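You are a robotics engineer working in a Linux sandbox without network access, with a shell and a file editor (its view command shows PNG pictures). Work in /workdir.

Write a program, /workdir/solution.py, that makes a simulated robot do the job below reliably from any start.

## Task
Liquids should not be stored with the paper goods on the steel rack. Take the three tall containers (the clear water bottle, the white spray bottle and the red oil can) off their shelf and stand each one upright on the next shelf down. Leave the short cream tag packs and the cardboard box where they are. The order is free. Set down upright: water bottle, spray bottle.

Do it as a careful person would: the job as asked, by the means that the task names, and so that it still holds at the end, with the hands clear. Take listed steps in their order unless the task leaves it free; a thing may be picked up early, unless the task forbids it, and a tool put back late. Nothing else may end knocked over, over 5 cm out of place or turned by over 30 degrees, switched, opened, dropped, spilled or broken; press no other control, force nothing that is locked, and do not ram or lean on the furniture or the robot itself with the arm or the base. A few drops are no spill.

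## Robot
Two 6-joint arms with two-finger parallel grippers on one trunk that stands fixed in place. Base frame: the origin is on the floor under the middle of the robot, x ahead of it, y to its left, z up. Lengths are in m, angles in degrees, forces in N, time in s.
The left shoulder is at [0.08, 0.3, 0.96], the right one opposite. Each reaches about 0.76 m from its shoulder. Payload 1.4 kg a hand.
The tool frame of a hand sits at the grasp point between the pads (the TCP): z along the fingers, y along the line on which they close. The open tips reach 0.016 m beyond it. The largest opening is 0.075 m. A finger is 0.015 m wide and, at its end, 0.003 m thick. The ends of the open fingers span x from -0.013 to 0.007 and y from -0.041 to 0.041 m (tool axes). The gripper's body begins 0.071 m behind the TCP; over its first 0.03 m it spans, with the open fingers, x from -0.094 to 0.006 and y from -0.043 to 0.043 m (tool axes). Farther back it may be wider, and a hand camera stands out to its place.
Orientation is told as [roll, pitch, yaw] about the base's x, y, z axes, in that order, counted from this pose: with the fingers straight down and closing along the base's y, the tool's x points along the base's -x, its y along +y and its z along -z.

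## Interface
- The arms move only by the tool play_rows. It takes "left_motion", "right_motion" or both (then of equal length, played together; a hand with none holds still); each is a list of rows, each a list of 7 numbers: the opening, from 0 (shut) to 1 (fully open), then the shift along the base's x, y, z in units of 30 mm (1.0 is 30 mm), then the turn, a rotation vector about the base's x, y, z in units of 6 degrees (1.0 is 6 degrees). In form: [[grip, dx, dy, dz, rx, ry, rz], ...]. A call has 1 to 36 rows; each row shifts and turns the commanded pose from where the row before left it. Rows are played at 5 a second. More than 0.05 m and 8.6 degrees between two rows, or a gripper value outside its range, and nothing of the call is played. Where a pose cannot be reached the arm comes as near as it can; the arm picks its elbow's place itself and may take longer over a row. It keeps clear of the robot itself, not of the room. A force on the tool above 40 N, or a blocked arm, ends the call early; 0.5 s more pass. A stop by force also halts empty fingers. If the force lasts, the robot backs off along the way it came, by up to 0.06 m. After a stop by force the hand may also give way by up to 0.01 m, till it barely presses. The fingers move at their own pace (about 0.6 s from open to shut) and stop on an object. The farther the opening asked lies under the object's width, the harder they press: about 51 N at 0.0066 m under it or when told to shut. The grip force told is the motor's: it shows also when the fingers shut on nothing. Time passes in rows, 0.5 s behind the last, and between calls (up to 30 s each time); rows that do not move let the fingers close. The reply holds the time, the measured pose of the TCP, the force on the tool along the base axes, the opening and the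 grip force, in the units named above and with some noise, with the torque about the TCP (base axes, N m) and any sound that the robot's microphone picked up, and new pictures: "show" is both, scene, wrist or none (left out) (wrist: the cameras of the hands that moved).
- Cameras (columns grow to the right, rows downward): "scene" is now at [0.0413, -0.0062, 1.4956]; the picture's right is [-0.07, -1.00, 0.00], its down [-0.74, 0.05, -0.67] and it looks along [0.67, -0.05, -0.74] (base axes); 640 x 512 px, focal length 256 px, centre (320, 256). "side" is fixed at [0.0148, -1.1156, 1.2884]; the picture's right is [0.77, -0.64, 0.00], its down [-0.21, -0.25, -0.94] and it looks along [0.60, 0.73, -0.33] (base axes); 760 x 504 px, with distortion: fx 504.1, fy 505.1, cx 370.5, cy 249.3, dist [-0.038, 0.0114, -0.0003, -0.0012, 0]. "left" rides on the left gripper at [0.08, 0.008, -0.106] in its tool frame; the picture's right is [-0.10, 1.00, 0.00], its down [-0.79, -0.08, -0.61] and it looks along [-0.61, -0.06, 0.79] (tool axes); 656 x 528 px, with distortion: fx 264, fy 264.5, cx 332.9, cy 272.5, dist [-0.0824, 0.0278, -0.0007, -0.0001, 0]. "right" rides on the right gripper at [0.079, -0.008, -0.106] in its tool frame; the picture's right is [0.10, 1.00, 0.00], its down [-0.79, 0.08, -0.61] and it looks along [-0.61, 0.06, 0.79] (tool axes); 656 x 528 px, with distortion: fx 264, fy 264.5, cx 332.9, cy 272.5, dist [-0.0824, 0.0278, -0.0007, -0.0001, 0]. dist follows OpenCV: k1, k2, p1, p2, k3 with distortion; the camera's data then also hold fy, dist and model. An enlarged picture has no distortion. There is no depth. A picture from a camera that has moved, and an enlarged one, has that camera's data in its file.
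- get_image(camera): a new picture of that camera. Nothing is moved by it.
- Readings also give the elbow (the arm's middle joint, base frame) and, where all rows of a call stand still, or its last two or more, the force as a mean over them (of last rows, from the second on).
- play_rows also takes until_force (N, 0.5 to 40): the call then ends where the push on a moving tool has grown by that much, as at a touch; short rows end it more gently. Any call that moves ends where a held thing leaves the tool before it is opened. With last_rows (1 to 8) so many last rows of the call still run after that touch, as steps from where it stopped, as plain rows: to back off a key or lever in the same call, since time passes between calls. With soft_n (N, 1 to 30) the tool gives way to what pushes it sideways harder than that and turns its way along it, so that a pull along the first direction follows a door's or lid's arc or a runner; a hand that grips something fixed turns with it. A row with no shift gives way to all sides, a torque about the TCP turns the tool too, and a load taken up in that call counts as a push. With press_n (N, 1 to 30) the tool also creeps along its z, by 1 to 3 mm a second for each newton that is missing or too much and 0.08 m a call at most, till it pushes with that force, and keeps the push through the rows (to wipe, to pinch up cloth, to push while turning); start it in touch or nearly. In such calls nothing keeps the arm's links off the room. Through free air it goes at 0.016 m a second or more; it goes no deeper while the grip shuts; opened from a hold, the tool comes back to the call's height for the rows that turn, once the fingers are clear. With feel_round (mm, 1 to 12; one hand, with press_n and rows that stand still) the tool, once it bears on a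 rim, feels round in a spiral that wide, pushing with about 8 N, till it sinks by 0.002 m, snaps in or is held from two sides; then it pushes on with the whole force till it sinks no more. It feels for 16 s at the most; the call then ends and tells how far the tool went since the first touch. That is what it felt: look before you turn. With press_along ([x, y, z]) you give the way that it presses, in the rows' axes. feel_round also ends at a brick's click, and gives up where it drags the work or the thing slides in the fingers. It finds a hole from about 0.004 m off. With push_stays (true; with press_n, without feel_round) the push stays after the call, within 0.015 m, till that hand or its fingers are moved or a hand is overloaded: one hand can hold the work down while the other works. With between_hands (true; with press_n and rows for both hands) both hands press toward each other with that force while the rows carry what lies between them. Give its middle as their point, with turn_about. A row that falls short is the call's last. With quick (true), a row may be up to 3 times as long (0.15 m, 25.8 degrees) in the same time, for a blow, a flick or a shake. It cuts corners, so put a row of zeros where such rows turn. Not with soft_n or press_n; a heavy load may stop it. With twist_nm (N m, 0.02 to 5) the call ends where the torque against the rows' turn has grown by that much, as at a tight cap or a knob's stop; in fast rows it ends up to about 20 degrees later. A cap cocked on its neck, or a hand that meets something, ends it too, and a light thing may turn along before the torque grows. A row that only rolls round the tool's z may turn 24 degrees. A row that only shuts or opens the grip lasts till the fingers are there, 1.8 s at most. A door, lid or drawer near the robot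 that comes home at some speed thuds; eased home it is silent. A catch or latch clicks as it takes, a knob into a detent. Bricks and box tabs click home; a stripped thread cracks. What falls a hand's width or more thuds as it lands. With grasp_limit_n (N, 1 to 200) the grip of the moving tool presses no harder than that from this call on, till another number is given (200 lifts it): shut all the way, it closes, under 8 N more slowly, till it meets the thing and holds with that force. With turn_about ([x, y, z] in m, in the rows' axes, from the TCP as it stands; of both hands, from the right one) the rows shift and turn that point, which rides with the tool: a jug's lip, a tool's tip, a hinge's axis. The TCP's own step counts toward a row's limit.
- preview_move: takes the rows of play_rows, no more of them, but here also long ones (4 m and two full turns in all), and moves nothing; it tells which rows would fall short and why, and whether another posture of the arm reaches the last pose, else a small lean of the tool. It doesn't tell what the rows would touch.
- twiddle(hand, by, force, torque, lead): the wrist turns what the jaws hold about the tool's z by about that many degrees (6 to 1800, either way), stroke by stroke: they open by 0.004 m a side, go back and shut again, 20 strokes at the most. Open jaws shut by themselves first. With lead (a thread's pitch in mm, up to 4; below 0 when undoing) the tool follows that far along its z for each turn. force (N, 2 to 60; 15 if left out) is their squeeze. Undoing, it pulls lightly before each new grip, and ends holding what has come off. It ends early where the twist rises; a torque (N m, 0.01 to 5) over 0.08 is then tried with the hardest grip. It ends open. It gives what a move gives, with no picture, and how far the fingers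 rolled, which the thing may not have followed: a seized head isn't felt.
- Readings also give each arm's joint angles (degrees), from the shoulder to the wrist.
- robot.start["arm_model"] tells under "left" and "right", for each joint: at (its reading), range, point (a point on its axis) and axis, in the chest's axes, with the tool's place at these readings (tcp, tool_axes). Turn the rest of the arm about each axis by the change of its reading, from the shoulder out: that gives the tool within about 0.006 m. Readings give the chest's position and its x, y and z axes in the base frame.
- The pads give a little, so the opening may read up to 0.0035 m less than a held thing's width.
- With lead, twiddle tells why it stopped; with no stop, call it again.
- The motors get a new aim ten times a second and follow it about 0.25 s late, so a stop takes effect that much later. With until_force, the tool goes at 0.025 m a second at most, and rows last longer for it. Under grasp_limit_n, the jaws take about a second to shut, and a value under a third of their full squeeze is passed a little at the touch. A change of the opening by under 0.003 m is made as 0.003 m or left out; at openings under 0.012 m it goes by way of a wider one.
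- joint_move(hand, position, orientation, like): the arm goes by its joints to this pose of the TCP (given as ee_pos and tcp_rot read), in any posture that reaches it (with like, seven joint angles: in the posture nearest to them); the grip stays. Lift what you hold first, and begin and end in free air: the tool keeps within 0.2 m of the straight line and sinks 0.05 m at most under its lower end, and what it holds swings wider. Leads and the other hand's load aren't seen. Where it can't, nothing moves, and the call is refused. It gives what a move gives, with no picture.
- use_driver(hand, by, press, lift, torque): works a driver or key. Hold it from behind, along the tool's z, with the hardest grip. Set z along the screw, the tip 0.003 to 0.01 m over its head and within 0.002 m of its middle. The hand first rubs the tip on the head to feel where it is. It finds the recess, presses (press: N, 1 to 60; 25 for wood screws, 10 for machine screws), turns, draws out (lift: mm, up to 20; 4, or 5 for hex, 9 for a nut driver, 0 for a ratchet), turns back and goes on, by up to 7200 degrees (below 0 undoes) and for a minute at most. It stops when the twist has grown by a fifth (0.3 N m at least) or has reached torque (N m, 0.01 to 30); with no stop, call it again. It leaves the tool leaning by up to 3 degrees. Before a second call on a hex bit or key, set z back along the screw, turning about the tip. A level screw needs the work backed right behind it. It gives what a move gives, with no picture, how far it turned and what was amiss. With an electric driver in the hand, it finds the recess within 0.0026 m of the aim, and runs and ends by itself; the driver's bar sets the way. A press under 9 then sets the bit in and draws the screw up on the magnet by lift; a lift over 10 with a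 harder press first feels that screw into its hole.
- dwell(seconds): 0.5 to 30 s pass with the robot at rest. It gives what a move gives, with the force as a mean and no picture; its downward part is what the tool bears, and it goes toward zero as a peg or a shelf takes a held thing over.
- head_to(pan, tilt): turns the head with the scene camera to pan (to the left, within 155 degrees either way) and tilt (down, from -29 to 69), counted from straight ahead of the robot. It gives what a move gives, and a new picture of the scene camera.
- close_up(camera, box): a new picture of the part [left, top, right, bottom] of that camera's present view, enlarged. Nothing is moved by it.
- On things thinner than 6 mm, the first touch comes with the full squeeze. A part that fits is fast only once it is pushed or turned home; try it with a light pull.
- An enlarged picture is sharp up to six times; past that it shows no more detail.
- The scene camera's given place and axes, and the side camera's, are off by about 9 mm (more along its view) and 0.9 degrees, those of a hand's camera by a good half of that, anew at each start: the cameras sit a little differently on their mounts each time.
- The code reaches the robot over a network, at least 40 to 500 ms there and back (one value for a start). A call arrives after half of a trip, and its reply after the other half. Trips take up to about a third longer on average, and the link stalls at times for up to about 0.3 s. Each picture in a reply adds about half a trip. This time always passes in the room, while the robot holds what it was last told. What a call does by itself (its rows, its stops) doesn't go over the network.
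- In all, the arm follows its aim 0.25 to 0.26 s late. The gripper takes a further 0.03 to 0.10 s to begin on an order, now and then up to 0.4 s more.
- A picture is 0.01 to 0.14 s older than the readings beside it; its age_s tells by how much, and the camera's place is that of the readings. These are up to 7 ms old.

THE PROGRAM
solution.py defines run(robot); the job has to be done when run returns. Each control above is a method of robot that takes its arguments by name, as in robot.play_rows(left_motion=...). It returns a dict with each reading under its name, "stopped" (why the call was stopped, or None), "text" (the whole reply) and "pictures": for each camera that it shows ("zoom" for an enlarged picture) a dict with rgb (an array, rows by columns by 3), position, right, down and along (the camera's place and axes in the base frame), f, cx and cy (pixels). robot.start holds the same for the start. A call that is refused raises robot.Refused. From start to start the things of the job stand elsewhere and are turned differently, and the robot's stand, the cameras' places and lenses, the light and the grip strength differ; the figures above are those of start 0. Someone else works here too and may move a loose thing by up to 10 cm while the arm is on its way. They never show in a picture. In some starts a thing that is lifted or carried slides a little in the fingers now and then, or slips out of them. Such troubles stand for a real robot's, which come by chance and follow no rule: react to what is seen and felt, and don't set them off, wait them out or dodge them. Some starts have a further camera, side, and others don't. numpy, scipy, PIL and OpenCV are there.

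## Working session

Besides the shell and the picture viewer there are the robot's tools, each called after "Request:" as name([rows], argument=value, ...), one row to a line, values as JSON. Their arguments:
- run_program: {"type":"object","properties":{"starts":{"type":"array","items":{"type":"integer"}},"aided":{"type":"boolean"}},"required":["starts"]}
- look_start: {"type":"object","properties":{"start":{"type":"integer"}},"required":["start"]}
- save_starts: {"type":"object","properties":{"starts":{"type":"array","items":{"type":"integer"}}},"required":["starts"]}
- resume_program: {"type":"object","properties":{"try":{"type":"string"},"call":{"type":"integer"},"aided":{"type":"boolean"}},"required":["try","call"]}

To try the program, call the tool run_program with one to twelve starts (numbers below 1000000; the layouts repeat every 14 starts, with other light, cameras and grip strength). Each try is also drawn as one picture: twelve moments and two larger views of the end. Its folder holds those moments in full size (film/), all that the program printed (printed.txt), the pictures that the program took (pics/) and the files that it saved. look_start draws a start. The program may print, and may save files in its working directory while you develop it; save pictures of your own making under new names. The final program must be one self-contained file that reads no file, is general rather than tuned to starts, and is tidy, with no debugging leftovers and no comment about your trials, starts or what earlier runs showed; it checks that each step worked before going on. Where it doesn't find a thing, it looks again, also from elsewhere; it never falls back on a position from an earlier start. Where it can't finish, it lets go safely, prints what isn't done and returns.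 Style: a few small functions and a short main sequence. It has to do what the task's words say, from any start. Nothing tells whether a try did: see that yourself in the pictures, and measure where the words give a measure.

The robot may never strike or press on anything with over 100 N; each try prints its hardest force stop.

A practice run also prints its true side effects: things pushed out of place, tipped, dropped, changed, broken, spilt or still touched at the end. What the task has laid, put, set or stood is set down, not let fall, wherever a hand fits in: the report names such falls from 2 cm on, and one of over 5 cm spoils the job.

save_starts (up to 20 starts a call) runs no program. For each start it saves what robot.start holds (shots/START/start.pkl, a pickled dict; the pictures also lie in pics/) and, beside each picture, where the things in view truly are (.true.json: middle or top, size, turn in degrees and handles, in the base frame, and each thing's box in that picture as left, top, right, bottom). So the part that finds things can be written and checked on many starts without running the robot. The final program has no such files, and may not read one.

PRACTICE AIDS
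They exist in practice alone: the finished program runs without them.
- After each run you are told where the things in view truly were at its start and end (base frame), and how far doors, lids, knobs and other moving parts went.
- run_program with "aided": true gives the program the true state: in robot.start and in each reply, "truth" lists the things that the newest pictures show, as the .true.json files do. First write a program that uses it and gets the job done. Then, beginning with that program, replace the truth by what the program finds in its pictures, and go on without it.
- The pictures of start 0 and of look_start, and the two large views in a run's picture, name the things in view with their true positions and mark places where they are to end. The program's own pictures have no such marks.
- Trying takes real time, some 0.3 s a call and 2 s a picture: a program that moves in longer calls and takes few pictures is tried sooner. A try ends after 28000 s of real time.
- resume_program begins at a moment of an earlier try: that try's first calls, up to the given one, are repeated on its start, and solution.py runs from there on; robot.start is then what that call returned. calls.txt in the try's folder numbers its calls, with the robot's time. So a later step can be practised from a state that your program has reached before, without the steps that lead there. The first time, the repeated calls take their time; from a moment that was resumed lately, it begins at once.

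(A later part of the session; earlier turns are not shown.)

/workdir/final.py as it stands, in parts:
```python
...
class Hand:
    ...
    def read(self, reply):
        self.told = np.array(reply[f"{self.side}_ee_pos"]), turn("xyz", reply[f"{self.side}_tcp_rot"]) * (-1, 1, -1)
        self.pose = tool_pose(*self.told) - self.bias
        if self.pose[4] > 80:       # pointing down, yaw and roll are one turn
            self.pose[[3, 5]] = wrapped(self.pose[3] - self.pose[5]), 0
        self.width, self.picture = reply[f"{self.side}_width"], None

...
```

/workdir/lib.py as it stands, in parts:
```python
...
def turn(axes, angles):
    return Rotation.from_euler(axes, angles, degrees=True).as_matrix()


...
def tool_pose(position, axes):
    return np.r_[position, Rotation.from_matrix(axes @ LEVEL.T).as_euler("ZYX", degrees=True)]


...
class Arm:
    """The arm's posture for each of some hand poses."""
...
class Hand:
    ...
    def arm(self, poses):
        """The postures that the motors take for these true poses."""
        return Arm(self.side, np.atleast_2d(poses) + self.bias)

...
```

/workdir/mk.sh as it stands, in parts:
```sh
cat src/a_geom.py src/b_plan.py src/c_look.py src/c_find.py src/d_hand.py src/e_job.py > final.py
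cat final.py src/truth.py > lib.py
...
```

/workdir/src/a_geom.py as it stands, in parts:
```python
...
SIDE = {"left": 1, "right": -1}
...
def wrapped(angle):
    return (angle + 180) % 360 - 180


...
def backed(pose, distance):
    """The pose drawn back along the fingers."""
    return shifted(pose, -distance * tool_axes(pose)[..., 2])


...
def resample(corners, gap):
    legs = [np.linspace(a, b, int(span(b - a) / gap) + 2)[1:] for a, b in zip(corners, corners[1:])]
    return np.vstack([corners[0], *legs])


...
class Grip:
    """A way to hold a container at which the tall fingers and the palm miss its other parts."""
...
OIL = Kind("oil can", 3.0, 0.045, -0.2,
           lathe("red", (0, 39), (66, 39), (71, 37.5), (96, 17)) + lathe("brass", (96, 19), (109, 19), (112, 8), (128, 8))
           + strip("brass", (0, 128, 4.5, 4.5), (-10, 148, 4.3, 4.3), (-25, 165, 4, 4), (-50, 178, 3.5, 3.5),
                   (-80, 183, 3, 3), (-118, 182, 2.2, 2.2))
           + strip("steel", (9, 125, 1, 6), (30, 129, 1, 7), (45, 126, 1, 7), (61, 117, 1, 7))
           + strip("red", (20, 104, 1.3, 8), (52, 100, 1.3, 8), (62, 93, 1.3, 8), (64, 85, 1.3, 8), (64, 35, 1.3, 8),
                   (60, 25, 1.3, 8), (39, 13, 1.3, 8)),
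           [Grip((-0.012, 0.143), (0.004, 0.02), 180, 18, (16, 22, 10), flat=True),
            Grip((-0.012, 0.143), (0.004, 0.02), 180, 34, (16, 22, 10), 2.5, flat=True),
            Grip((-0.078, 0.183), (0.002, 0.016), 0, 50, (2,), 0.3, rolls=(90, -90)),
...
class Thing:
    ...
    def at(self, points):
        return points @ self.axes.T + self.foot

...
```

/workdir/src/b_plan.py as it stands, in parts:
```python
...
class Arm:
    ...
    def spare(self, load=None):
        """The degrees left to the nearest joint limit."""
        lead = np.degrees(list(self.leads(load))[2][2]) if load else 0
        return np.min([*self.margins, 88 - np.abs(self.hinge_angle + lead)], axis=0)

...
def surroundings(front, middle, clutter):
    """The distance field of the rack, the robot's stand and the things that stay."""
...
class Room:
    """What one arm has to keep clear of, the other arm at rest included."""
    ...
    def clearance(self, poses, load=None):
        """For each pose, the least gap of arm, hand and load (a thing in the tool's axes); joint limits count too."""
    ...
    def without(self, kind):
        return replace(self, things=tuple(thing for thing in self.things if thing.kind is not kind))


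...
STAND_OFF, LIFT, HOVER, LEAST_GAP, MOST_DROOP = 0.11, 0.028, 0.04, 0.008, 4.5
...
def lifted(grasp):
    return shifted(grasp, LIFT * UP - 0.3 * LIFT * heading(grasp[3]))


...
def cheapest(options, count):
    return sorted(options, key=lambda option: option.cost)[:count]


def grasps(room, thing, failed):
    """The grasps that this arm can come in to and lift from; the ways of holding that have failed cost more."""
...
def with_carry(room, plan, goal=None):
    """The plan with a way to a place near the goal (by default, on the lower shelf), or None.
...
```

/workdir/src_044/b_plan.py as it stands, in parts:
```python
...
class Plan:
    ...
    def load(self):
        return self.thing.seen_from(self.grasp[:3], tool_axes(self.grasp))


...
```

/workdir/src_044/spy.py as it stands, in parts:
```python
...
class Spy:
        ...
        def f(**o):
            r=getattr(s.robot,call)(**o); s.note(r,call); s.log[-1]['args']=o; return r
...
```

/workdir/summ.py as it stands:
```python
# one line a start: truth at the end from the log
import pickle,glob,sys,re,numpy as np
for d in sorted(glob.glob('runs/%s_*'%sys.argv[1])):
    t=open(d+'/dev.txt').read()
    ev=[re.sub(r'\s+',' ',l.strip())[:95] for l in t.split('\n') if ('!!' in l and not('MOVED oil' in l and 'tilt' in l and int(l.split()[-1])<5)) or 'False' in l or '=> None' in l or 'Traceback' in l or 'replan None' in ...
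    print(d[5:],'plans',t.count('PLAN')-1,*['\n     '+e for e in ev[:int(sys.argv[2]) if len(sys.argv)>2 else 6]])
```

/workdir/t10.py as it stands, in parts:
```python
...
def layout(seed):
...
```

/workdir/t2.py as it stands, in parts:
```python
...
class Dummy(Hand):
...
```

```bash
cd /workdir; export OMP_NUM_THREADS=1; cat > t12.py <<'E'
from t10 import *
for seed in map(int,sys.argv[1].split(',')):
    front,mid,things,cl,B=layout(seed); F=surroundings(front,mid,cl); oil=things[2]
    print(seed,mid,oil.foot,oil.yaw)
    for s in SIDE:
        room=Room(Dummy(s,B[s]),front,F,(oil,)); o=room.without(OIL)
        G=cheapest(grasps(room,oil,[]),4)
        print(s,len(G),[(round(g.cost,1),OIL.grips.index(g.grip),g.grasp[3:].round()) for g in G])
        for g in G[:2]:
            p=with_carry(o,g); print('   carry',p and p.cost)
        for gi,grip in enumerate(OIL.grips):
          for off in (-grip.leeway,0,grip.leeway):
            yaw=wrapped(oil.yaw+grip.facing+off)
            if abs(yaw)>85: continue
            grasp=np.r_[oil.at(grip.place),yaw,grip.pitches[0],grip.rolls[0]]
            P=resample([backed(grasp,STAND_OFF),grasp,lifted(grasp)],.02)
            print('     ',gi,grasp,'clear %.0f spare %.0f'%(1e3*o.clearance(P).min(),room.hand.arm(P).spare().min()))
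E
python3 t12.py 21,35
```

```text
21 -0.1 [ 0.688 -0.075  0.948] -119.86958239667862
left 0 []
      0 [ 0.694 -0.065  1.091 42.13  16.     0.   ] clear -524 spare -131
      0 [ 0.694 -0.065  1.091 60.13  16.     0.   ] clear -757 spare -189
      0 [ 0.694 -0.065  1.091 78.13  16.     0.   ] clear -921 spare -230
      1 [ 0.694 -0.065  1.091 26.13  16.     0.   ] clear -317 spare -79
      1 [ 0.694 -0.065  1.091 60.13  16.     0.   ] clear -757 spare -189
      2 [  0.727  -0.007   1.131 -69.87    2.     90.   ] clear -84 spare -21
      3 [  0.723  -0.014   1.129 -69.87    2.     95.   ] clear -74 spare -19
      3 [  0.723  -0.014   1.129 -44.87    2.     95.   ] clear -3 spare -1
      3 [  0.723  -0.014   1.129 -19.87    2.     95.   ] clear -24 spare -6
right 0 []
      0 [ 0.694 -0.065  1.091 42.13  16.     0.   ] clear -114 spare -28
      0 [ 0.694 -0.065  1.091 60.13  16.     0.   ] clear -189 spare -47
      0 [ 0.694 -0.065  1.091 78.13  16.     0.   ] clear -317 spare -79
      1 [ 0.694 -0.065  1.091 26.13  16.     0.   ] clear -82 spare -20
      1 [ 0.694 -0.065  1.091 60.13  16.     0.   ] clear -189 spare -47
      2 [  0.727  -0.007   1.131 -69.87    2.     90.   ] clear -747 spare -187
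      3 [  0.723  -0.014   1.129 -69.87    2.     95.   ] clear -728 spare -182
      3 [  0.723  -0.014   1.129 -44.87    2.     95.   ] clear -302 spare -75
      3 [  0.723  -0.014   1.129 -19.87    2.     95.   ] clear -88 spare -22
35 -0.1 [ 0.63  -0.099  0.948] 116.96997271784365
left 0 []
      0 [  0.635  -0.109   1.091 -81.03   16.      0.   ] clear -175 spare -44
      0 [  0.635  -0.109   1.091 -63.03   16.      0.   ] clear -93 spare -23
      0 [  0.635  -0.109   1.091 -45.03   16.      0.   ] clear -53 spare -13
      1 [  0.635  -0.109   1.091 -63.03   16.      0.   ] clear -93 spare -23
      1 [  0.635  -0.109   1.091 -29.03   16.      0.   ] clear -53 spare -13
      2 [ 0.665 -0.168  1.131 66.97   2.    90.   ] clear -1049 spare -262
      4 [ 0.661 -0.161  1.129 16.97   2.    85.   ] clear -325 spare -81
      4 [ 0.661 -0.161  1.129 41.97   2.    85.   ] clear -807 spare -202
      4 [ 0.661 -0.161  1.129 66.97   2.    85.   ] clear -1032 spare -258
right 4 [(np.float64(2.1), 4, array([ 37.,   2., -95.])), (np.float64(2.1), 4, array([ 32.,   2., -95.])), (np.float64(2.1), 4, array([ 27.,   2., -95.])), (np.float64(2.2), 4, array([ 22.,   2., -95.]))]
   carry 9.929115289876867
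   carry 11.800819020310435
      0 [  0.635  -0.109   1.091 -81.03   16.      0.   ] clear -635 spare -159
      0 [  0.635  -0.109   1.091 -63.03   16.      0.   ] clear -484 spare -121
      0 [  0.635  -0.109   1.091 -45.03   16.      0.   ] clear -269 spare -67
      1 [  0.635  -0.109   1.091 -63.03   16.      0.   ] clear -484 spare -121
      1 [  0.635  -0.109   1.091 -29.03   16.      0.   ] clear 21 spare 5
      2 [ 0.665 -0.168  1.131 66.97   2.    90.   ] clear -39 spare -10
      4 [ 0.661 -0.161  1.129 16.97   2.    85.   ] clear 35 spare 26
      4 [ 0.661 -0.161  1.129 41.97   2.    85.   ] clear 7 spare 20
      4 [ 0.661 -0.161  1.129 66.97   2.    85.   ] clear -13 spare -3
```

```bash
cd /workdir; python3 - <<'E'
s=open('src/a_geom.py').read()
s=s.replace("180, 18, (16, 22, 10), flat=True),\n            Grip((-0.012, 0.143), (0.004, 0.02), 180, 34, (16, 22, 10), 2.5, flat=True),","180, 22, (16, 22, 10), flat=True),")
open('src/a_geom.py','w').write(s)
E
sh mk.sh; grep -n "flat" final.py
```

```text
158:    flat: bool = False      # whether shutting them turns the container square to them
206:              Grip((-0.01, 0.082), (0.05, 0.066), 0, 10, (14, 12, 17), 1.0, slack=0.008, flat=True),
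207:              Grip((0.01, 0.085), (0.05, 0.066), 180, 10, (14, 12, 17), 1.0, slack=0.008, flat=True)])
215:           [Grip((-0.012, 0.143), (0.004, 0.02), 180, 22, (16, 22, 10), flat=True),
428:    thing = thing.turned(grasp[3] - grip.facing) if grip.flat else thing
```

Request:
run_program(starts=[224,225,226,227,228,229,230,231,232,233,234,235], aided=true)

```text
start 224: the program ran to its end; ended at 258 s after 125 calls; force stops 0; side effects: none; picture: runs/047_start224/film.png
truly, at the start (base frame, m): water bottle middle [0.72, 0.18, 1.054], turned 107.0 degrees; fourth rack shelf top [0.715, -0.15, 0.524], turned -90.0 degrees; spray bottle middle [0.652, 0.025, 1.083], turned 9.0 degrees; oil can middle [0.626, -0.12, 1.041], turned 0.0 degrees; small tag pack middle [0.626, 0.265, 0.966], turned -3.0 degrees; small tag pack middle [0.626, 0.35, 0.966], turned -4.0 degrees; extra large tag pack middle [0.626, -0.245, 0.966], turned 3.0 degrees
truly, at the end (base frame, m): water bottle middle [0.589, 0.33, 0.63], turned 148.0 degrees; fourth rack shelf top [0.715, -0.15, 0.524], turned -90.0 degrees; spray bottle middle [0.611, 0.124, 0.659], turned 15.0 degrees; oil can middle [0.586, -0.111, 0.617], turned 61.0 degrees; small tag pack middle [0.626, 0.35, 0.966], turned -4.0 degrees; extra large tag pack middle [0.626, -0.245, 0.966], turned 3.0 degrees; small tag pack middle [0.626, 0.265, 0.966], turned -3.0 degrees; lid middle [0.589, 0.33, 0.734], turned 148.0 degrees; packing carton middle [0.677, -0.532, 1.008], turned -90.0 degrees
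truly, parts that move: spray bottle trigger turns from 0 (shut) to 20 (open) degrees: -0 at the start, -0 to -0 on the way, -0 at the end
water bottle: stands on the lower shelf
spray bottle: stands on the lower shelf
oil can: stands on the lower shelf

start 225: the program ran to its end; ended at 245 s after 125 calls; force stops 0; side effects: none; picture: runs/047_start225/film.png
truly, at the start (base frame, m): water bottle middle [0.567, 0.147, 1.054], turned 124.0 degrees; fourth rack shelf top [0.715, -0.15, 0.524], turned -90.0 degrees; spray bottle middle [0.709, 0.107, 1.083], turned 29.0 degrees; oil can middle [0.592, -0.082, 1.041], turned -77.0 degrees; small tag pack middle [0.697, 0.265, 0.966], turned -3.0 degrees; extra large tag pack middle [0.697, -0.245, 0.966], turned 3.0 degrees; small tag pack middle [0.697, 0.35, 0.966], turned -4.0 degrees; lid middle [0.567, 0.147, 1.158], turned 124.0 degrees
truly, at the end (base frame, m): water bottle middle [0.6, 0.269, 0.63], turned 164.0 degrees; fourth rack shelf top [0.715, -0.15, 0.524], turned -90.0 degrees; spray bottle middle [0.645, 0.034, 0.659], turned 23.0 degrees; oil can middle [0.624, -0.153, 0.617], turned -84.0 degrees; small tag pack middle [0.697, 0.35, 0.966], turned -4.0 degrees; small tag pack middle [0.697, 0.265, 0.966], turned -3.0 degrees; extra large tag pack middle [0.697, -0.245, 0.966], turned 3.0 degrees; lid middle [0.6, 0.269, 0.734], turned 164.0 degrees; packing carton middle [0.677, -0.532, 1.008], turned -90.0 degrees; masking tape middle [0.576, 0.342, 1.384], turned -76.0 degrees
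truly, parts that move: spray bottle trigger turns from 0 (shut) to 20 (open) degrees: -0 at the start, -0 to -0 on the way, -0 at the end
water bottle: stands on the lower shelf
spray bottle: stands on the lower shelf
oil can: stands on the lower shelf

start 226: the program ran to its end; ended at 231 s after 122 calls; force stops 0; side effects: none; picture: runs/047_start226/film.png
truly, at the start (base frame, m): water bottle middle [0.632, 0.206, 1.054], turned -140.0 degrees; fourth rack shelf top [0.715, -0.15, 0.524], turned -90.0 degrees; spray bottle middle [0.589, 0.057, 1.083], turned -128.0 degrees; oil can middle [0.657, -0.07, 1.041], turned -178.0 degrees; small tag pack middle [0.58, 0.317, 0.966], turned -3.0 degrees; small tag pack middle [0.58, 0.402, 0.966], turned -4.0 degrees; extra large tag pack middle [0.58, -0.193, 0.966], turned 3.0 degrees; lid middle [0.632, 0.206, 1.158], turned -140.0 degrees
truly, at the end (base frame, m): water bottle middle [0.621, 0.289, 0.63], turned -97.0 degrees; fourth rack shelf top [0.715, -0.15, 0.524], turned -90.0 degrees; spray bottle middle [0.614, 0.116, 0.659], turned -166.0 degrees; oil can middle [0.629, -0.119, 0.617], turned -133.0 degrees; small tag pack middle [0.58, 0.317, 0.966], turned -3.0 degrees; small tag pack middle [0.58, 0.402, 0.966], turned -4.0 degrees; extra large tag pack middle [0.58, -0.193, 0.966], turned 3.0 degrees; packing carton middle [0.677, -0.532, 1.008], turned -90.0 degrees; lid middle [0.621, 0.289, 0.734], turned -97.0 degrees; masking tape middle [0.576, 0.342, 1.384], turned -76.0 degrees
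truly, parts that move: spray bottle trigger turns from 0 (shut) to 20 (open) degrees: -0 at the start, -0 to -0 on the way, -0 at the end; cardboard box left flap turns from -90 (shut) to 60 (open) degrees: 7 at the start, 7 to 7 on the way, 7 at the end
water bottle: stands on the lower shelf
spray bottle: stands on the lower shelf
oil can: stands on the lower shelf

start 227: the program ran to its end; ended at 262 s after 123 calls; force stops 0; side effects: none; picture: runs/047_start227/film.png
truly, at the start (base frame, m): water bottle middle [0.593, 0.158, 1.054], turned 135.0 degrees; fourth rack shelf top [0.715, -0.1, 0.524], turned -90.0 degrees; spray bottle middle [0.7, 0.035, 1.083], turned -104.0 degrees; oil can middle [0.633, -0.131, 1.041], turned -11.0 degrees; small tag pack middle [0.58, 0.333, 0.966], turned -4.0 degrees; extra large tag pack middle [0.58, -0.262, 0.966], turned 3.0 degrees; small tag pack middle [0.58, 0.248, 0.966], turned -3.0 degrees; lid middle [0.593, 0.158, 1.158], turned 135.0 degrees; packing carton middle [0.677, -0.482, 1.008], turned -90.0 degrees; hand brush middle [0.59, -0.4, 0.563], turned -90.0 degrees
truly, at the end (base frame, m): water bottle middle [0.592, 0.299, 0.63], turned 180.0 degrees; fourth rack shelf top [0.715, -0.1, 0.524], turned -90.0 degrees; spray bottle middle [0.634, 0.152, 0.659], turned -82.0 degrees; oil can middle [0.626, -0.115, 0.617], turned -64.0 degrees; small tag pack middle [0.58, 0.333, 0.966], turned -4.0 degrees; small tag pack middle [0.58, 0.248, 0.966], turned -3.0 degrees; extra large tag pack middle [0.58, -0.262, 0.966], turned 3.0 degrees; lid middle [0.592, 0.299, 0.734], turned 179.0 degrees; packing carton middle [0.677, -0.482, 1.008], turned -90.0 degrees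; masking tape middle [0.576, 0.392, 1.384], turned -76.0 degrees; spray bottle trigger middle [0.629, 0.188, 0.749], turned to -0.0 degrees (shut 0.0, open 20.0)
truly, parts that move: spray bottle trigger turns from 0 (shut) to 20 (open) degrees: -0 at the start, -0 to -0 on the way, -0 at the end
water bottle: stands on the lower shelf
spray bottle: stands on the lower shelf
oil can: stands on the lower shelf

start 228: the program ran to its end; ended at 236 s after 125 calls; force stops 0; side effects: none; picture: runs/047_start228/film.png
truly, at the start (base frame, m): water bottle middle [0.572, 0.178, 1.054], turned 129.0 degrees; fourth rack shelf top [0.715, -0.15, 0.524], turned -90.0 degrees; spray bottle middle [0.635, 0.018, 1.083], turned 88.0 degrees; oil can middle [0.584, -0.12, 1.041], turned -2.0 degrees; small tag pack middle [0.617, 0.265, 0.966], turned -3.0 degrees; small tag pack middle [0.617, 0.35, 0.966], turned -4.0 degrees; extra large tag pack middle [0.617, -0.245, 0.966], turned 3.0 degrees; lid middle [0.572, 0.178, 1.158], turned 129.0 degrees
truly, at the end (base frame, m): water bottle middle [0.624, 0.202, 0.63], turned 98.0 degrees; fourth rack shelf top [0.715, -0.15, 0.524], turned -90.0 degrees; spray bottle middle [0.608, -0.005, 0.659], turned 112.0 degrees; oil can middle [0.643, -0.18, 0.617], turned -31.0 degrees; small tag pack middle [0.617, 0.35, 0.966], turned -4.0 degrees; small tag pack middle [0.617, 0.265, 0.966], turned -3.0 degrees; extra large tag pack middle [0.617, -0.245, 0.966], turned 3.0 degrees; packing carton middle [0.677, -0.532, 1.008], turned -90.0 degrees; lid middle [0.625, 0.202, 0.734], turned 98.0 degrees; masking tape middle [0.576, 0.342, 1.384], turned -76.0 degrees
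truly, parts that move: spray bottle trigger turns from 0 (shut) to 20 (open) degrees: -0 at the start, -0 to -0 on the way, -0 at the end
water bottle: stands on the lower shelf
spray bottle: stands on the lower shelf
oil can: stands on the lower shelf

start 229: the program ran to its end; ended at 268 s after 128 calls; force stops 0; side effects: none; picture: runs/047_start229/film.png
truly, at the start (base frame, m): water bottle middle [0.669, 0.084, 1.054], turned 123.0 degrees; fourth rack shelf top [0.715, -0.15, 0.524], turned -90.0 degrees; spray bottle middle [0.602, -0.02, 1.083], turned 164.0 degrees; oil can middle [0.584, -0.129, 1.041], turned -179.0 degrees; small tag pack middle [0.58, 0.308, 0.966], turned -4.0 degrees; extra large tag pack middle [0.58, -0.287, 0.966], turned 3.0 degrees; small tag pack middle [0.58, 0.223, 0.966], turned -3.0 degrees
truly, at the end (base frame, m): water bottle middle [0.618, 0.296, 0.63], turned 157.0 degrees; fourth rack shelf top [0.715, -0.15, 0.524], turned -90.0 degrees; spray bottle middle [0.623, 0.027, 0.659], turned 165.0 degrees; oil can middle [0.624, -0.183, 0.617], turned 165.0 degrees; extra large tag pack middle [0.58, -0.287, 0.966], turned 3.0 degrees; small tag pack middle [0.58, 0.308, 0.966], turned -4.0 degrees; small tag pack middle [0.58, 0.223, 0.966], turned -3.0 degrees; packing carton middle [0.677, -0.532, 1.008], turned -90.0 degrees; lid middle [0.618, 0.296, 0.734], turned 157.0 degrees
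truly, parts that move: spray bottle trigger turns from 0 (shut) to 20 (open) degrees: -0 at the start, -0 to -0 on the way, -0 at the end; cardboard box left flap turns from -90 (shut) to 60 (open) degrees: 7 at the start, 7 to 7 on the way, 7 at the end
water bottle: stands on the lower shelf
spray bottle: stands on the lower shelf
oil can: stands on the lower shelf

start 230: the program ran to its end; ended at 254 s after 130 calls; force stops 0; side effects: none; picture: runs/047_start230/film.png
truly, at the start (base frame, m): water bottle middle [0.694, 0.177, 1.054], turned 109.0 degrees; fourth rack shelf top [0.715, -0.15, 0.524], turned -90.0 degrees; spray bottle middle [0.567, 0.109, 1.083], turned 148.0 degrees; oil can middle [0.605, -0.053, 1.041], turned -17.0 degrees; small tag pack middle [0.58, 0.345, 0.966], turned -3.0 degrees; small tag pack middle [0.58, 0.43, 0.966], turned -4.0 degrees; extra large tag pack middle [0.58, -0.165, 0.966], turned 3.0 degrees
truly, at the end (base frame, m): water bottle middle [0.599, 0.324, 0.63], turned 148.0 degrees; fourth rack shelf top [0.715, -0.15, 0.524], turned -90.0 degrees; spray bottle middle [0.603, 0.086, 0.659], turned 99.0 degrees; oil can middle [0.653, -0.162, 0.617], turned -65.0 degrees; small tag pack middle [0.58, 0.345, 0.966], turned -3.0 degrees; small tag pack middle [0.58, 0.43, 0.966], turned -4.0 degrees; extra large tag pack middle [0.58, -0.165, 0.966], turned 3.0 degrees; lid middle [0.599, 0.324, 0.734], turned 148.0 degrees; packing carton middle [0.677, -0.532, 1.008], turned -90.0 degrees; masking tape middle [0.576, 0.342, 1.384], turned -76.0 degrees
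truly, parts that move: spray bottle trigger turns from 0 (shut) to 20 (open) degrees: -0 at the start, -0 to -0 on the way, -0 at the end
water bottle: stands on the lower shelf
spray bottle: stands on the lower shelf
oil can: stands on the lower shelf

start 231: the program ran to its end; ended at 239 s after 125 calls; force stops 0; side effects: none; picture: runs/047_start231/film.png
truly, at the start (base frame, m): water bottle middle [0.527, 0.14, 1.054], turned -137.0 degrees; fourth rack shelf top [0.715, -0.15, 0.524], turned -90.0 degrees; spray bottle middle [0.642, 0.13, 1.083], turned 173.0 degrees; oil can middle [0.593, -0.049, 1.041], turned 3.0 degrees; small tag pack middle [0.58, 0.329, 0.966], turned -3.0 degrees; small tag pack middle [0.58, 0.414, 0.966], turned -4.0 degrees; extra large tag pack middle [0.58, -0.181, 0.966], turned 3.0 degrees; lid middle [0.527, 0.14, 1.158], turned -137.0 degrees
truly, at the end (base frame, m): water bottle middle [0.595, 0.277, 0.63], turned -90.0 degrees; fourth rack shelf top [0.715, -0.15, 0.524], turned -90.0 degrees; spray bottle middle [0.622, -0.016, 0.659], turned -160.0 degrees; oil can middle [0.656, -0.184, 0.617], turned -60.0 degrees; small tag pack middle [0.58, 0.329, 0.966], turned -3.0 degrees; small tag pack middle [0.58, 0.414, 0.966], turned -4.0 degrees; extra large tag pack middle [0.58, -0.181, 0.966], turned 3.0 degrees; lid middle [0.595, 0.277, 0.734], turned -90.0 degrees; packing carton middle [0.677, -0.532, 1.008], turned -90.0 degrees
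truly, parts that move: spray bottle trigger turns from 0 (shut) to 20 (open) degrees: -0 at the start, -0 to -0 on the way, -0 at the end
water bottle: stands on the lower shelf
spray bottle: stands on the lower shelf
oil can: stands on the lower shelf

start 232: the program ran to its end; ended at 255 s after 122 calls; force stops 0; side effects: none; picture: runs/047_start232/film.png
truly, at the start (base frame, m): water bottle middle [0.563, 0.094, 1.054], turned -144.0 degrees; fourth rack shelf top [0.715, -0.2, 0.524], turned -90.0 degrees; spray bottle middle [0.677, -0.036, 1.083], turned -64.0 degrees; oil can middle [0.579, -0.179, 1.041], turned 7.0 degrees; extra large tag pack middle [0.58, -0.328, 0.966], turned 3.0 degrees; small tag pack middle [0.58, 0.267, 0.966], turned -4.0 degrees; small tag pack middle [0.58, 0.182, 0.966], turned -3.0 degrees; lid middle [0.563, 0.094, 1.158], turned -144.0 degrees
truly, at the end (base frame, m): water bottle middle [0.59, 0.268, 0.63], turned -114.0 degrees; fourth rack shelf top [0.715, -0.2, 0.524], turned -90.0 degrees; spray bottle middle [0.631, 0.093, 0.659], turned -80.0 degrees; oil can middle [0.583, -0.144, 0.617], turned 61.0 degrees; extra large tag pack middle [0.58, -0.328, 0.966], turned 3.0 degrees; small tag pack middle [0.58, 0.267, 0.966], turned -4.0 degrees; small tag pack middle [0.58, 0.182, 0.966], turned -3.0 degrees; lid middle [0.59, 0.268, 0.734], turned -114.0 degrees
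truly, parts that move: spray bottle trigger turns from 0 (shut) to 20 (open) degrees: -0 at the start, -0 to -0 on the way, -0 at the end
water bottle: stands on the lower shelf
spray bottle: stands on the lower shelf
oil can: stands on the lower shelf

start 233: the program ran to its end; ended at 245 s after 122 calls; force stops 0; side effects: none; picture: runs/047_start233/film.png
truly, at the start (base frame, m): water bottle middle [0.544, 0.154, 1.054], turned -172.0 degrees; fourth rack shelf top [0.715, -0.2, 0.524], turned -90.0 degrees; spray bottle middle [0.647, 0.029, 1.083], turned 33.0 degrees; oil can middle [0.631, -0.161, 1.041], turned -178.0 degrees; small tag pack middle [0.58, 0.341, 0.966], turned -4.0 degrees; small tag pack middle [0.58, 0.256, 0.966], turned -3.0 degrees; extra large tag pack middle [0.58, -0.254, 0.966], turned 3.0 degrees; lid middle [0.544, 0.154, 1.158], turned -172.0 degrees
truly, at the end (base frame, m): water bottle middle [0.599, 0.264, 0.63], turned -135.0 degrees; fourth rack shelf top [0.715, -0.2, 0.524], turned -90.0 degrees; spray bottle middle [0.613, 0.07, 0.659], turned 130.0 degrees; oil can middle [0.658, -0.19, 0.617], turned -136.0 degrees; small tag pack middle [0.58, 0.341, 0.966], turned -4.0 degrees; small tag pack middle [0.58, 0.256, 0.966], turned -3.0 degrees; extra large tag pack middle [0.58, -0.254, 0.966], turned 3.0 degrees; lid middle [0.599, 0.264, 0.734], turned -135.0 degrees
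truly, parts that move: spray bottle trigger turns from 0 (shut) to 20 (open) degrees: -0 at the start, -0 to -0 on the way, -0 at the end; cardboard box left flap turns from -90 (shut) to 60 (open) degrees: 7 at the start, 7 to 7 on the way, 7 at the end
water bottle: stands on the lower shelf
spray bottle: stands on the lower shelf
oil can: stands on the lower shelf

start 234: the program ran to its end; ended at 255 s after 134 calls; force stops 0; side effects: none; picture: runs/047_start234/film.png
truly, at the start (base frame, m): water bottle middle [0.686, 0.326, 1.054], turned 38.0 degrees; fourth rack shelf top [0.715, -0.1, 0.524], turned -90.0 degrees; spray bottle middle [0.622, 0.148, 1.083], turned 3.0 degrees; oil can middle [0.576, 0.021, 1.041], turned 171.0 degrees; small tag pack middle [0.58, 0.391, 0.966], turned -3.0 degrees; small tag pack middle [0.58, 0.476, 0.966], turned -4.0 degrees; extra large tag pack middle [0.58, -0.119, 0.966], turned 3.0 degrees; spray bottle trigger middle [0.585, 0.146, 1.173], turned to -0.0 degrees (shut 0.0, open 20.0); packing carton middle [0.677, -0.482, 1.008], turned -90.0 degrees; hand brush middle [0.59, -0.4, 0.563], turned -90.0 degrees
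truly, at the end (base frame, m): water bottle middle [0.583, 0.205, 0.63], turned -25.0 degrees; fourth rack shelf top [0.715, -0.1, 0.524], turned -90.0 degrees; spray bottle middle [0.642, 0.139, 0.659], turned 44.0 degrees; oil can middle [0.622, -0.155, 0.617], turned 168.0 degrees; small tag pack middle [0.58, 0.391, 0.966], turned -3.0 degrees; small tag pack middle [0.58, 0.476, 0.966], turned -4.0 degrees; extra large tag pack middle [0.58, -0.119, 0.966], turned 3.0 degrees; packing carton middle [0.677, -0.482, 1.008], turned -90.0 degrees; lid middle [0.583, 0.205, 0.734], turned -25.0 degrees
truly, parts that move: spray bottle trigger turns from 0 (shut) to 20 (open) degrees: -0 at the start, -0 to -0 on the way, -0 at the end; cardboard box left flap turns from -90 (shut) to 60 (open) degrees: 7 at the start, 7 to 7 on the way, 7 at the end
water bottle: stands on the lower shelf
spray bottle: stands on the lower shelf
oil can: stands on the lower shelf

start 235: the program ran to its end; ended at 282 s after 131 calls; force stops 0; side effects: none; picture: runs/047_start235/film.png
truly, at the start (base frame, m): water bottle middle [0.707, 0.054, 1.054], turned -80.0 degrees; fourth rack shelf top [0.715, -0.2, 0.524], turned -90.0 degrees; spray bottle middle [0.64, -0.118, 1.083], turned -16.0 degrees; oil can middle [0.625, -0.253, 1.041], turned 13.0 degrees; small tag pack middle [0.58, 0.228, 0.966], turned -4.0 degrees; extra large tag pack middle [0.58, -0.367, 0.966], turned 3.0 degrees; small tag pack middle [0.58, 0.143, 0.966], turned -3.0 degrees
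truly, at the end (base frame, m): water bottle middle [0.717, 0.252, 0.63], turned -64.0 degrees; fourth rack shelf top [0.715, -0.2, 0.524], turned -90.0 degrees; spray bottle middle [0.615, 0.065, 0.659], turned 1.0 degrees; oil can middle [0.531, -0.197, 0.617], turned 12.0 degrees; extra large tag pack middle [0.58, -0.367, 0.966], turned 3.0 degrees; small tag pack middle [0.58, 0.228, 0.966], turned -4.0 degrees; small tag pack middle [0.58, 0.143, 0.966], turned -3.0 degrees
truly, parts that move: spray bottle trigger turns from 0 (shut) to 20 (open) degrees: -0 at the start, -0 to -0 on the way, -0 at the end
water bottle: stands on the lower shelf
spray bottle: stands on the lower shelf
oil can: stands on the lower shelf
```

```bash
cd /workdir; export OMP_NUM_THREADS=1; python3 summ.py 047 10; cut -c1-170 runs/047_start234/dev.txt | tail -42; grep -A16 "PLAN oil" runs/047_start235/dev.txt | cut -c1-170
```

```text
047_start224 plans 3
047_start225 plans 3
047_start226 plans 3
047_start227 plans 3
047_start228 plans 3
047_start229 plans 3
047_start230 plans 3
047_start231 plans 3
047_start232 plans 3
047_start233 plans 3
047_start234 plans 3 
     !! 108 row 3 (row 3: joint 2 at its end (1 is at the shoulder); short by 0.003 m and 0.0 degree 
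     !! 111 row 3 (row 3: joint 2 at its end (1 is at the shoulder); short by 0.003 m and 0.0 degree
047_start235 plans 3 
     !! 62 MOVED oil can [0.625, -0.253, 1.041] [0.64, -0.252, 1.041] 13.0 20.0 tilt 9 
     !! 67 stopped in row 24 (right hand): the arm was blocked; the commanded pose is 
     !! 67 the right forearm leant on something, up to 11 N 
     !! 86 the right forearm leant on something, up to 9 N 
     !! 87 the right forearm leant on something, up to 10 N 
     !! 89 the right forearm leant on something, up to 11 N
  => [ 0.602 -0.145  0.524]
  zoom water bottle 0.76 [0.695 0.33 ] -1 T [  9   4   0] y0 t0
  zoom spray bottle 0.69 [0.625 0.148] 2 T [ -1  -0   0] y-1 t0
PLAN water bottle left (0, 0.102) [ 0.695  0.33   1.05  16.255 18.     0.   ] cost 1.6 end [  0.594   0.27  -30.     18.   ] 8.2s
  still 51 water bottle in view 0.18 sc 0.76 [ -4  -1   0]
  still 52 spray bottle in view 1.00 sc 0.69 [ -1  -0   0]
   52 realign  sc 0.79 d [-18  -4  32   0  -2   0] lean 2 err [ -3   1  -2  -1  -0   0] w75.0 T [ -4  -3  32] y0 t0
   55 realign  sc 0.79 d [  1   3  -1  -0  -1   1] lean 1 err [  1  -3   4   0  -1  -0] w75.0 T [ 12   8  -1] y0 t0
   58 realign  sc 0.82 d [  0   1  -1   0  -1   2] lean 1 err [  1  -1   2   0  -0  -0] w75.0 T [ 10   6  -1] y0 t0
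  close_in True [  1  -2   3   0  -0  -0] bias [-16  -5  27   1  -3  -0]
  replan 1.6 [  0.593   0.208   0.669 -45.     17.528]
   63 lift_out sc 0.67 d [ 11  -3  -1  -0  -3   1] lean 2 err [  5   2  -6   0   0   1] w58.2 T [ 21  -7 -10] y0 t5
   66 stand_up sc 0.63 d [ -0   0  -1   1   1   1] lean 2 err [  4   4   0   0   0   1] w58.2 T [ 19  -6  -9] y0 t4
   73 let_go   sc 0.80 d [-11  -4   0   3   1  -1] lean 4 err [  3   1  -1  -1   1   1] w75.0 T [ 14  10  -7] y0 t1
   76 let_go   sc 0.79 d [ -2  -1  -0   1   1   4] lean 5 err [ -5   0 -14   1   1  -1] w75.0 T [ 14  14  -6] y0 t0
   79 let_go   sc 0.79 d [ -1   3  -2   0   1   1] lean 6 err [  2  -0   2   0  -0   0] w75.0 T [ 14  19  -8] y0 t0
  => [0.597 0.224 0.524]
  zoom spray bottle 0.69 [0.625 0.148] 2 T [ -1   0   0] y-1 t0
PLAN spray bottle right (-0.004, 0.186) [  0.621   0.148   1.134  19.045 -13.      0.   ] cost 6.4 end [ 0.634  0.102 45.    -7.   ] 7.4s
  still 87 spray bottle in view 0.62 sc 0.70 [  3   0  -0]
   87 realign  sc 0.83 d [ -9   1   3  -2  -0  -1] lean 2 err [ -1  -6   6  -0  -0   0] w70.1 T [ -8  -7   3] y-2 t0
   90 realign  sc 0.79 d [  4  -3  -1  -0  -1  -0] lean 1 err [ -3   4   3   0  -1   0] w70.1 T [  7  -1  -1] y-1 t0
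   93 realign  sc 0.72 d [  2  -1  -2  -0  -1   1] lean 1 err [ -0  -1   2  -0   0  -0] w70.1 T [  3   0  -2] y-0 t0
   96 realign  sc 0.69 d [  0   1   0  -0  -1   0] lean 1 err [  0   1  -3  -0   0  -0] w70.1 T [  2   1   0] y-1 t0
  close_in True [  1   0  -3  -0   0  -0] bias [ -2  -7   3   3   1  -0]
  replan 8.3 [ 0.635  0.132  0.746 45.    -6.74 ]
  101 lift_out sc 0.58 d [ -2  -0  -3  -2   0   4] lean 3 err [  6   2 -11  -1   1   2] w32.8 T [  4  -3  -7] y0 t6
  101 lift_out sc 0.57 d [ -3  -1   6  -1   0   6] lean 2 err [  6   2 -11  -1   1   2] w32.8 T [  4  -4  -8] y2 t6
  104 stand_up sc 0.67 d [  3   2   3   2  -8  -0] lean 9 err [  5   4   5   0  -1  -0] w32.6 T [ 12  17   1] y-2 t8
  107 stand_up sc 0.73 d [ -0  -1   0  -0   1  -0] lean 8 err [  3   2   5  -0  -0   0] w32.6 T [ 12  16  -0] y-2 t8
   !! 108 row 3 (row 3: joint 2 at its end (1 is at the shoulder); short by 0.003 m and 0.0 degrees)
  110 stand_up sc 0.73 d [  0   0  -0   0   0   0] lean 6 err [  0   0   0   0   0   0] w32.6 T [  8  15  -1] y-2 t6
   !! 111 row 3 (row 3: joint 2 at its end (1 is at the shoulder); short by 0.003 m and 0.0 degrees)
  113 stand_up sc 0.74 d [ -0   0  -0  -0   0   1] lean 7 err [  0   0   0   0   0   0] w32.6 T [  9  15  -1] y-1 t6
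  120 let_go   sc 0.75 d [ 19   3  -2  -3   6  10] lean 2 err [ -0   1   1   0   0  -0] w69.6 T [  4   0  -1] y-2 t0
  123 let_go   sc 0.83 d [ -5   1   2   0   0   1] lean 2 err [ -8  -7 -27  -0   2   0] w69.6 T [ -0  -3   2] y-1 t0
  126 let_go   sc 0.78 d [  3  -2   3   1  -0   0] lean 1 err [  2   1   7   0  -1   0] w69.6 T [  2   0   5] y-1 t0
  => [0.647 0.142 0.524]
  look 135 0.5 water bottle 0.64 [0.589 0.175] 2 T [  6 -30   0] y0 t0
  look 135 0.5 spray bottle 0.52 [0.649 0.11 ] 45 T [  4 -32  -0] y1 t0
  look 135 0.5 oil can      0.49 [ 0.601 -0.182] 165 T [  4 -32  -0] y-3 t0
PLAN None 0.0s
PLAN oil can right (-0.078, 0.183) [  0.582  -0.269   1.131   1.097   2.    -90.   ] cost 4.2 end [ 0.655 -0.231 45.     8.   ] 8.8s
  still 51 water bottle in view 1.00 sc 0.68 [  0   0   0]
  still 52 oil can      in view 0.94 sc 0.77 [ -0  -0  -0]
   52 realign  sc 0.76 d [ 17   4  -3   1   3   1] lean 3 err [  0   0   4  -0   0   0] w75.0 T [ 17   1  -3] y-0 t0
   55 realign  sc 0.74 d [ -5  -0  -3   1   0  -1] lean 1 err [ -3   0  -6  -0   1  -0] w75.0 T [  4  -4  -3] y-2 t0
   58 realign  sc 0.77 d [ -2   1  -1   0  -0  -0] lean 0 err [ -0  -0   3   0  -1  -0] w75.0 T [  8  -4  -1] y-1 t0
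   61 realign  sc 0.75 d [ -1  -2   1   0  -0  -1] lean 0 err [ -0   0   0   0  -0  -0] w75.0 T [  9  -6   1] y-1 t0
  close_in True [  1   1  -0   0  -0  -0] bias [ 21   8 -19   1   6  -1]
  replan 4.5 [  0.575  -0.24    0.754 -45.      7.69 ]
   !! 62 MOVED oil can [0.625, -0.253, 1.041] [0.64, -0.252, 1.041] 13.0 20.0 tilt 9
   66 lift_out sc 0.74 d [ -6  -0   8   0 -12   2] lean 17 err [  5  -2  -5  -0   1   2] w8.2 T [-11  29  22] y-6 t12
   !! 67 stopped in row 24 (right hand): the arm was blocked; the commanded pose is 
   !! 67 the right forearm leant on something, up to 11 N
   69 stand_up sc 0.75 d [  4   2  -4  -1   1   1] lean 17 err [  0   0   0   0   0   0] w8.2 T [-30 -12  -1] y-6 t19
   72 stand_up sc 0.76 d [ -2  -0   1   0  -1   1] lean 6 err [ -1  -0  -5   0   1   0] w8.2 T [-10 -11   1] y-4 t8
   75 stand_up sc 0.76 d [  2   2  -1  -0   0   2] lean 2 err [  1  -1   3  -0  -1   1] w8.2 T [ -2 -10   1] y-2 t4
   82 let_go   sc 0.75 d [-10   1  -2  -1  -3   2] lean 2 err [ -1  -0  -2   0  -0   1] w74.6 T [  5 -12   3] y-2 t0
```

```bash
cd /workdir; export OMP_NUM_THREADS=1; cat > arm1.py <<'E'
import pickle,sys,numpy as np
from lib import *
np.set_printoptions(precision=3,suppress=True,linewidth=220)
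d,side,a,b=sys.argv[1],sys.argv[2],int(sys.argv[3]),int(sys.argv[4])
L=pickle.load(open('runs/%s/log.pkl'%d,'rb')); F=pickle.load(open('runs/%s/fits.pkl'%d,'rb'))
for e in L[a:b]:
    if side+'_ee_pos' not in e or (e['call']=='dwell' and 'leant' not in e['text']): continue
    p=tool_pose(np.array(e[side+'_ee_pos']),turn('xyz',e[side+'_tcp_rot'])*(-1,1,-1)); A=Arm(side,p[None])
    bias=[f for f in F if f['n']<=e['n'] and f['side']==side][-1]['bias']; B=Arm(side,(p-bias)[None])
    print(e['n'],e['call'],len(e['args'].get(side+'_motion',[])),p,e[side+'_joint angles'],'elbow',e[side+'_elbow'],'hinge',A.hinge[0],'model(true) elbow',B.elbow[0],'hinge',B.hinge[0],[l[-60:] for l in e['text'].split('\n') if 'leant' in l or 'stopped' in l])
E
python3 arm1.py 047_start235 right 62 95; grep -h "leant" runs/04[0-7]_*/dev.txt | wc -l; grep -l "leant" runs/0[34]*_*/dev.txt; ls runs/047_start235/film
```

```text
62 play_rows 5 [  0.604  -0.26    1.106   2.77    8.697 -91.517] [11.4, 11.3, 0.0, 110.3, -22.8, 98.5, -90.2] elbow [0.13, -0.2862, 1.219] hinge [ 0.366 -0.238  1.142] model(true) elbow [ 0.11  -0.29   1.222] hinge [ 0.343 -0.243  1.138] []
64 play_rows 23 [  0.37   -0.037   1.146  81.053   4.3   -89.298] [23.8, -17.5, 0.0, 130.9, -15.5, 33.0, -95.9] elbow [0.0059, -0.3239, 1.2118] hinge [ 0.233 -0.223  1.17 ] model(true) elbow [-0.019 -0.336  1.202] hinge [ 0.208 -0.232  1.16 ] []
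67 play_rows 36 [  0.565  -0.2     0.722  -8.624  36.82  -94.374] [23.4, 59.2, 0.0, 108.8, -36.6, 115.2, -73.8] elbow [0.286, -0.2019, 1.0951] hinge [ 0.387 -0.158  0.868] model(true) elbow [ 0.278 -0.201  1.106] hinge [ 0.356 -0.165  0.869] ['the right forearm leant on something, up to 11 N', ' arm was blocked; the commanded pose is now the measured one']
70 play_rows 8 [  0.523  -0.2     0.704  -7.277  25.889 -91.779] [26.9, 67.0, 0.0, 119.5, -66.1, 120.4, -75.3] elbow [0.295, -0.181, 1.0631] hinge [ 0.323 -0.166  0.813] model(true) elbow [ 0.292 -0.175  1.063] hinge [ 0.296 -0.173  0.811] []
73 play_rows 4 [  0.512  -0.2     0.697  -7.215  21.498 -90.86 ] [28.2, 72.0, 0.0, 120.1, -76.2, 122.6, -76.2] elbow [0.2988, -0.1721, 1.042] hinge [ 0.305 -0.168  0.79 ] model(true) elbow [ 0.297 -0.166  1.038] hinge [ 0.28  -0.175  0.787] []
76 play_rows 3 [  0.512  -0.2     0.697  -7.215  21.498 -90.86 ] [28.2, 72.0, 0.0, 120.1, -76.2, 122.6, -76.3] elbow [0.2988, -0.1721, 1.042] hinge [ 0.306 -0.169  0.79 ] model(true) elbow [ 0.297 -0.166  1.038] hinge [ 0.28  -0.176  0.787] []
78 play_rows 3 [  0.511  -0.201   0.695  -7.16   21.797 -90.969] [28.2, 72.2, 0.0, 120.2, -76.3, 122.5, -76.2] elbow [0.299, -0.172, 1.041] hinge [ 0.305 -0.169  0.789] model(true) elbow [ 0.297 -0.166  1.037] hinge [ 0.279 -0.176  0.786] []
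80 play_rows 3 [  0.511  -0.2     0.695  -6.822  21.898 -90.862] [28.1, 72.2, 0.0, 120.2, -76.2, 122.1, -76.2] elbow [0.299, -0.172, 1.041] hinge [ 0.304 -0.169  0.789] model(true) elbow [ 0.297 -0.166  1.037] hinge [ 0.279 -0.176  0.786] []
83 play_rows 7 [  0.458  -0.203   0.693  -6.871  23.188 -91.958] [32.4, 71.8, 0.0, 130.8, -83.7, 125.5, -74.2] elbow [0.2889, -0.1551, 1.042] hinge [ 0.256 -0.176  0.793] model(true) elbow [ 0.286 -0.146  1.034] hinge [ 0.23  -0.184  0.791] []
86 play_rows 8 [  0.411  -0.196   0.717  -8.478  22.684 -92.276] [39.7, 66.6, 0.0, 140.5, -85.0, 133.4, -68.9] elbow [0.2619, -0.132, 1.065] hinge [ 0.217 -0.169  0.819] model(true) elbow [ 0.256 -0.12   1.054] hinge [ 0.193 -0.178  0.817] ['the right forearm leant on something, up to 9 N']
87 dwell 0 [  0.411  -0.196   0.717  -8.378  22.684 -92.276] [39.7, 66.6, 0.0, 140.5, -85.0, 133.4, -68.9] elbow [0.2619, -0.132, 1.065] hinge [ 0.217 -0.17   0.819] model(true) elbow [ 0.256 -0.119  1.054] hinge [ 0.192 -0.178  0.817] ['the right forearm leant on something, up to 10 N']
89 play_rows 21 [ 0.316 -0.305  1.019 -1.609 49.477 -1.756] [-0.4, -30.8, 0.0, 124.7, 45.6, 90.7, -0.9] elbow [-0.055, -0.2991, 1.1871] hinge [ 0.193 -0.301  1.23 ] model(true) elbow [-0.088 -0.292  1.163] hinge [ 0.153 -0.305  1.235] ['the right forearm leant on something, up to 11 N']
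91 head_to 0 [ 0.316 -0.305  1.019 -1.609 49.477 -1.756] [-0.4, -30.8, 0.0, 124.7, 45.6, 90.7, -0.9] elbow [-0.055, -0.2991, 1.1871] hinge [ 0.193 -0.301  1.23 ] model(true) elbow [-0.088 -0.292  1.163] hinge [ 0.153 -0.305  1.236] []
93 play_rows 0 [ 0.316 -0.305  1.02  -1.604 49.377 -1.749] [-0.5, -30.8, 0.0, 124.6, 45.6, 90.7, -0.9] elbow [-0.055, -0.2991, 1.1871] hinge [ 0.193 -0.301  1.231] model(true) elbow [-0.088 -0.291  1.163] hinge [ 0.153 -0.305  1.236] []
4
runs/047_start235/dev.txt
00_0s.png
01_13s.png
02_43s.png
03_69s.png
04_85s.png
05_99s.png
06_123s.png
07_150s.png
08_176s.png
09_206s.png
10_256s.png
11_282s.png
```

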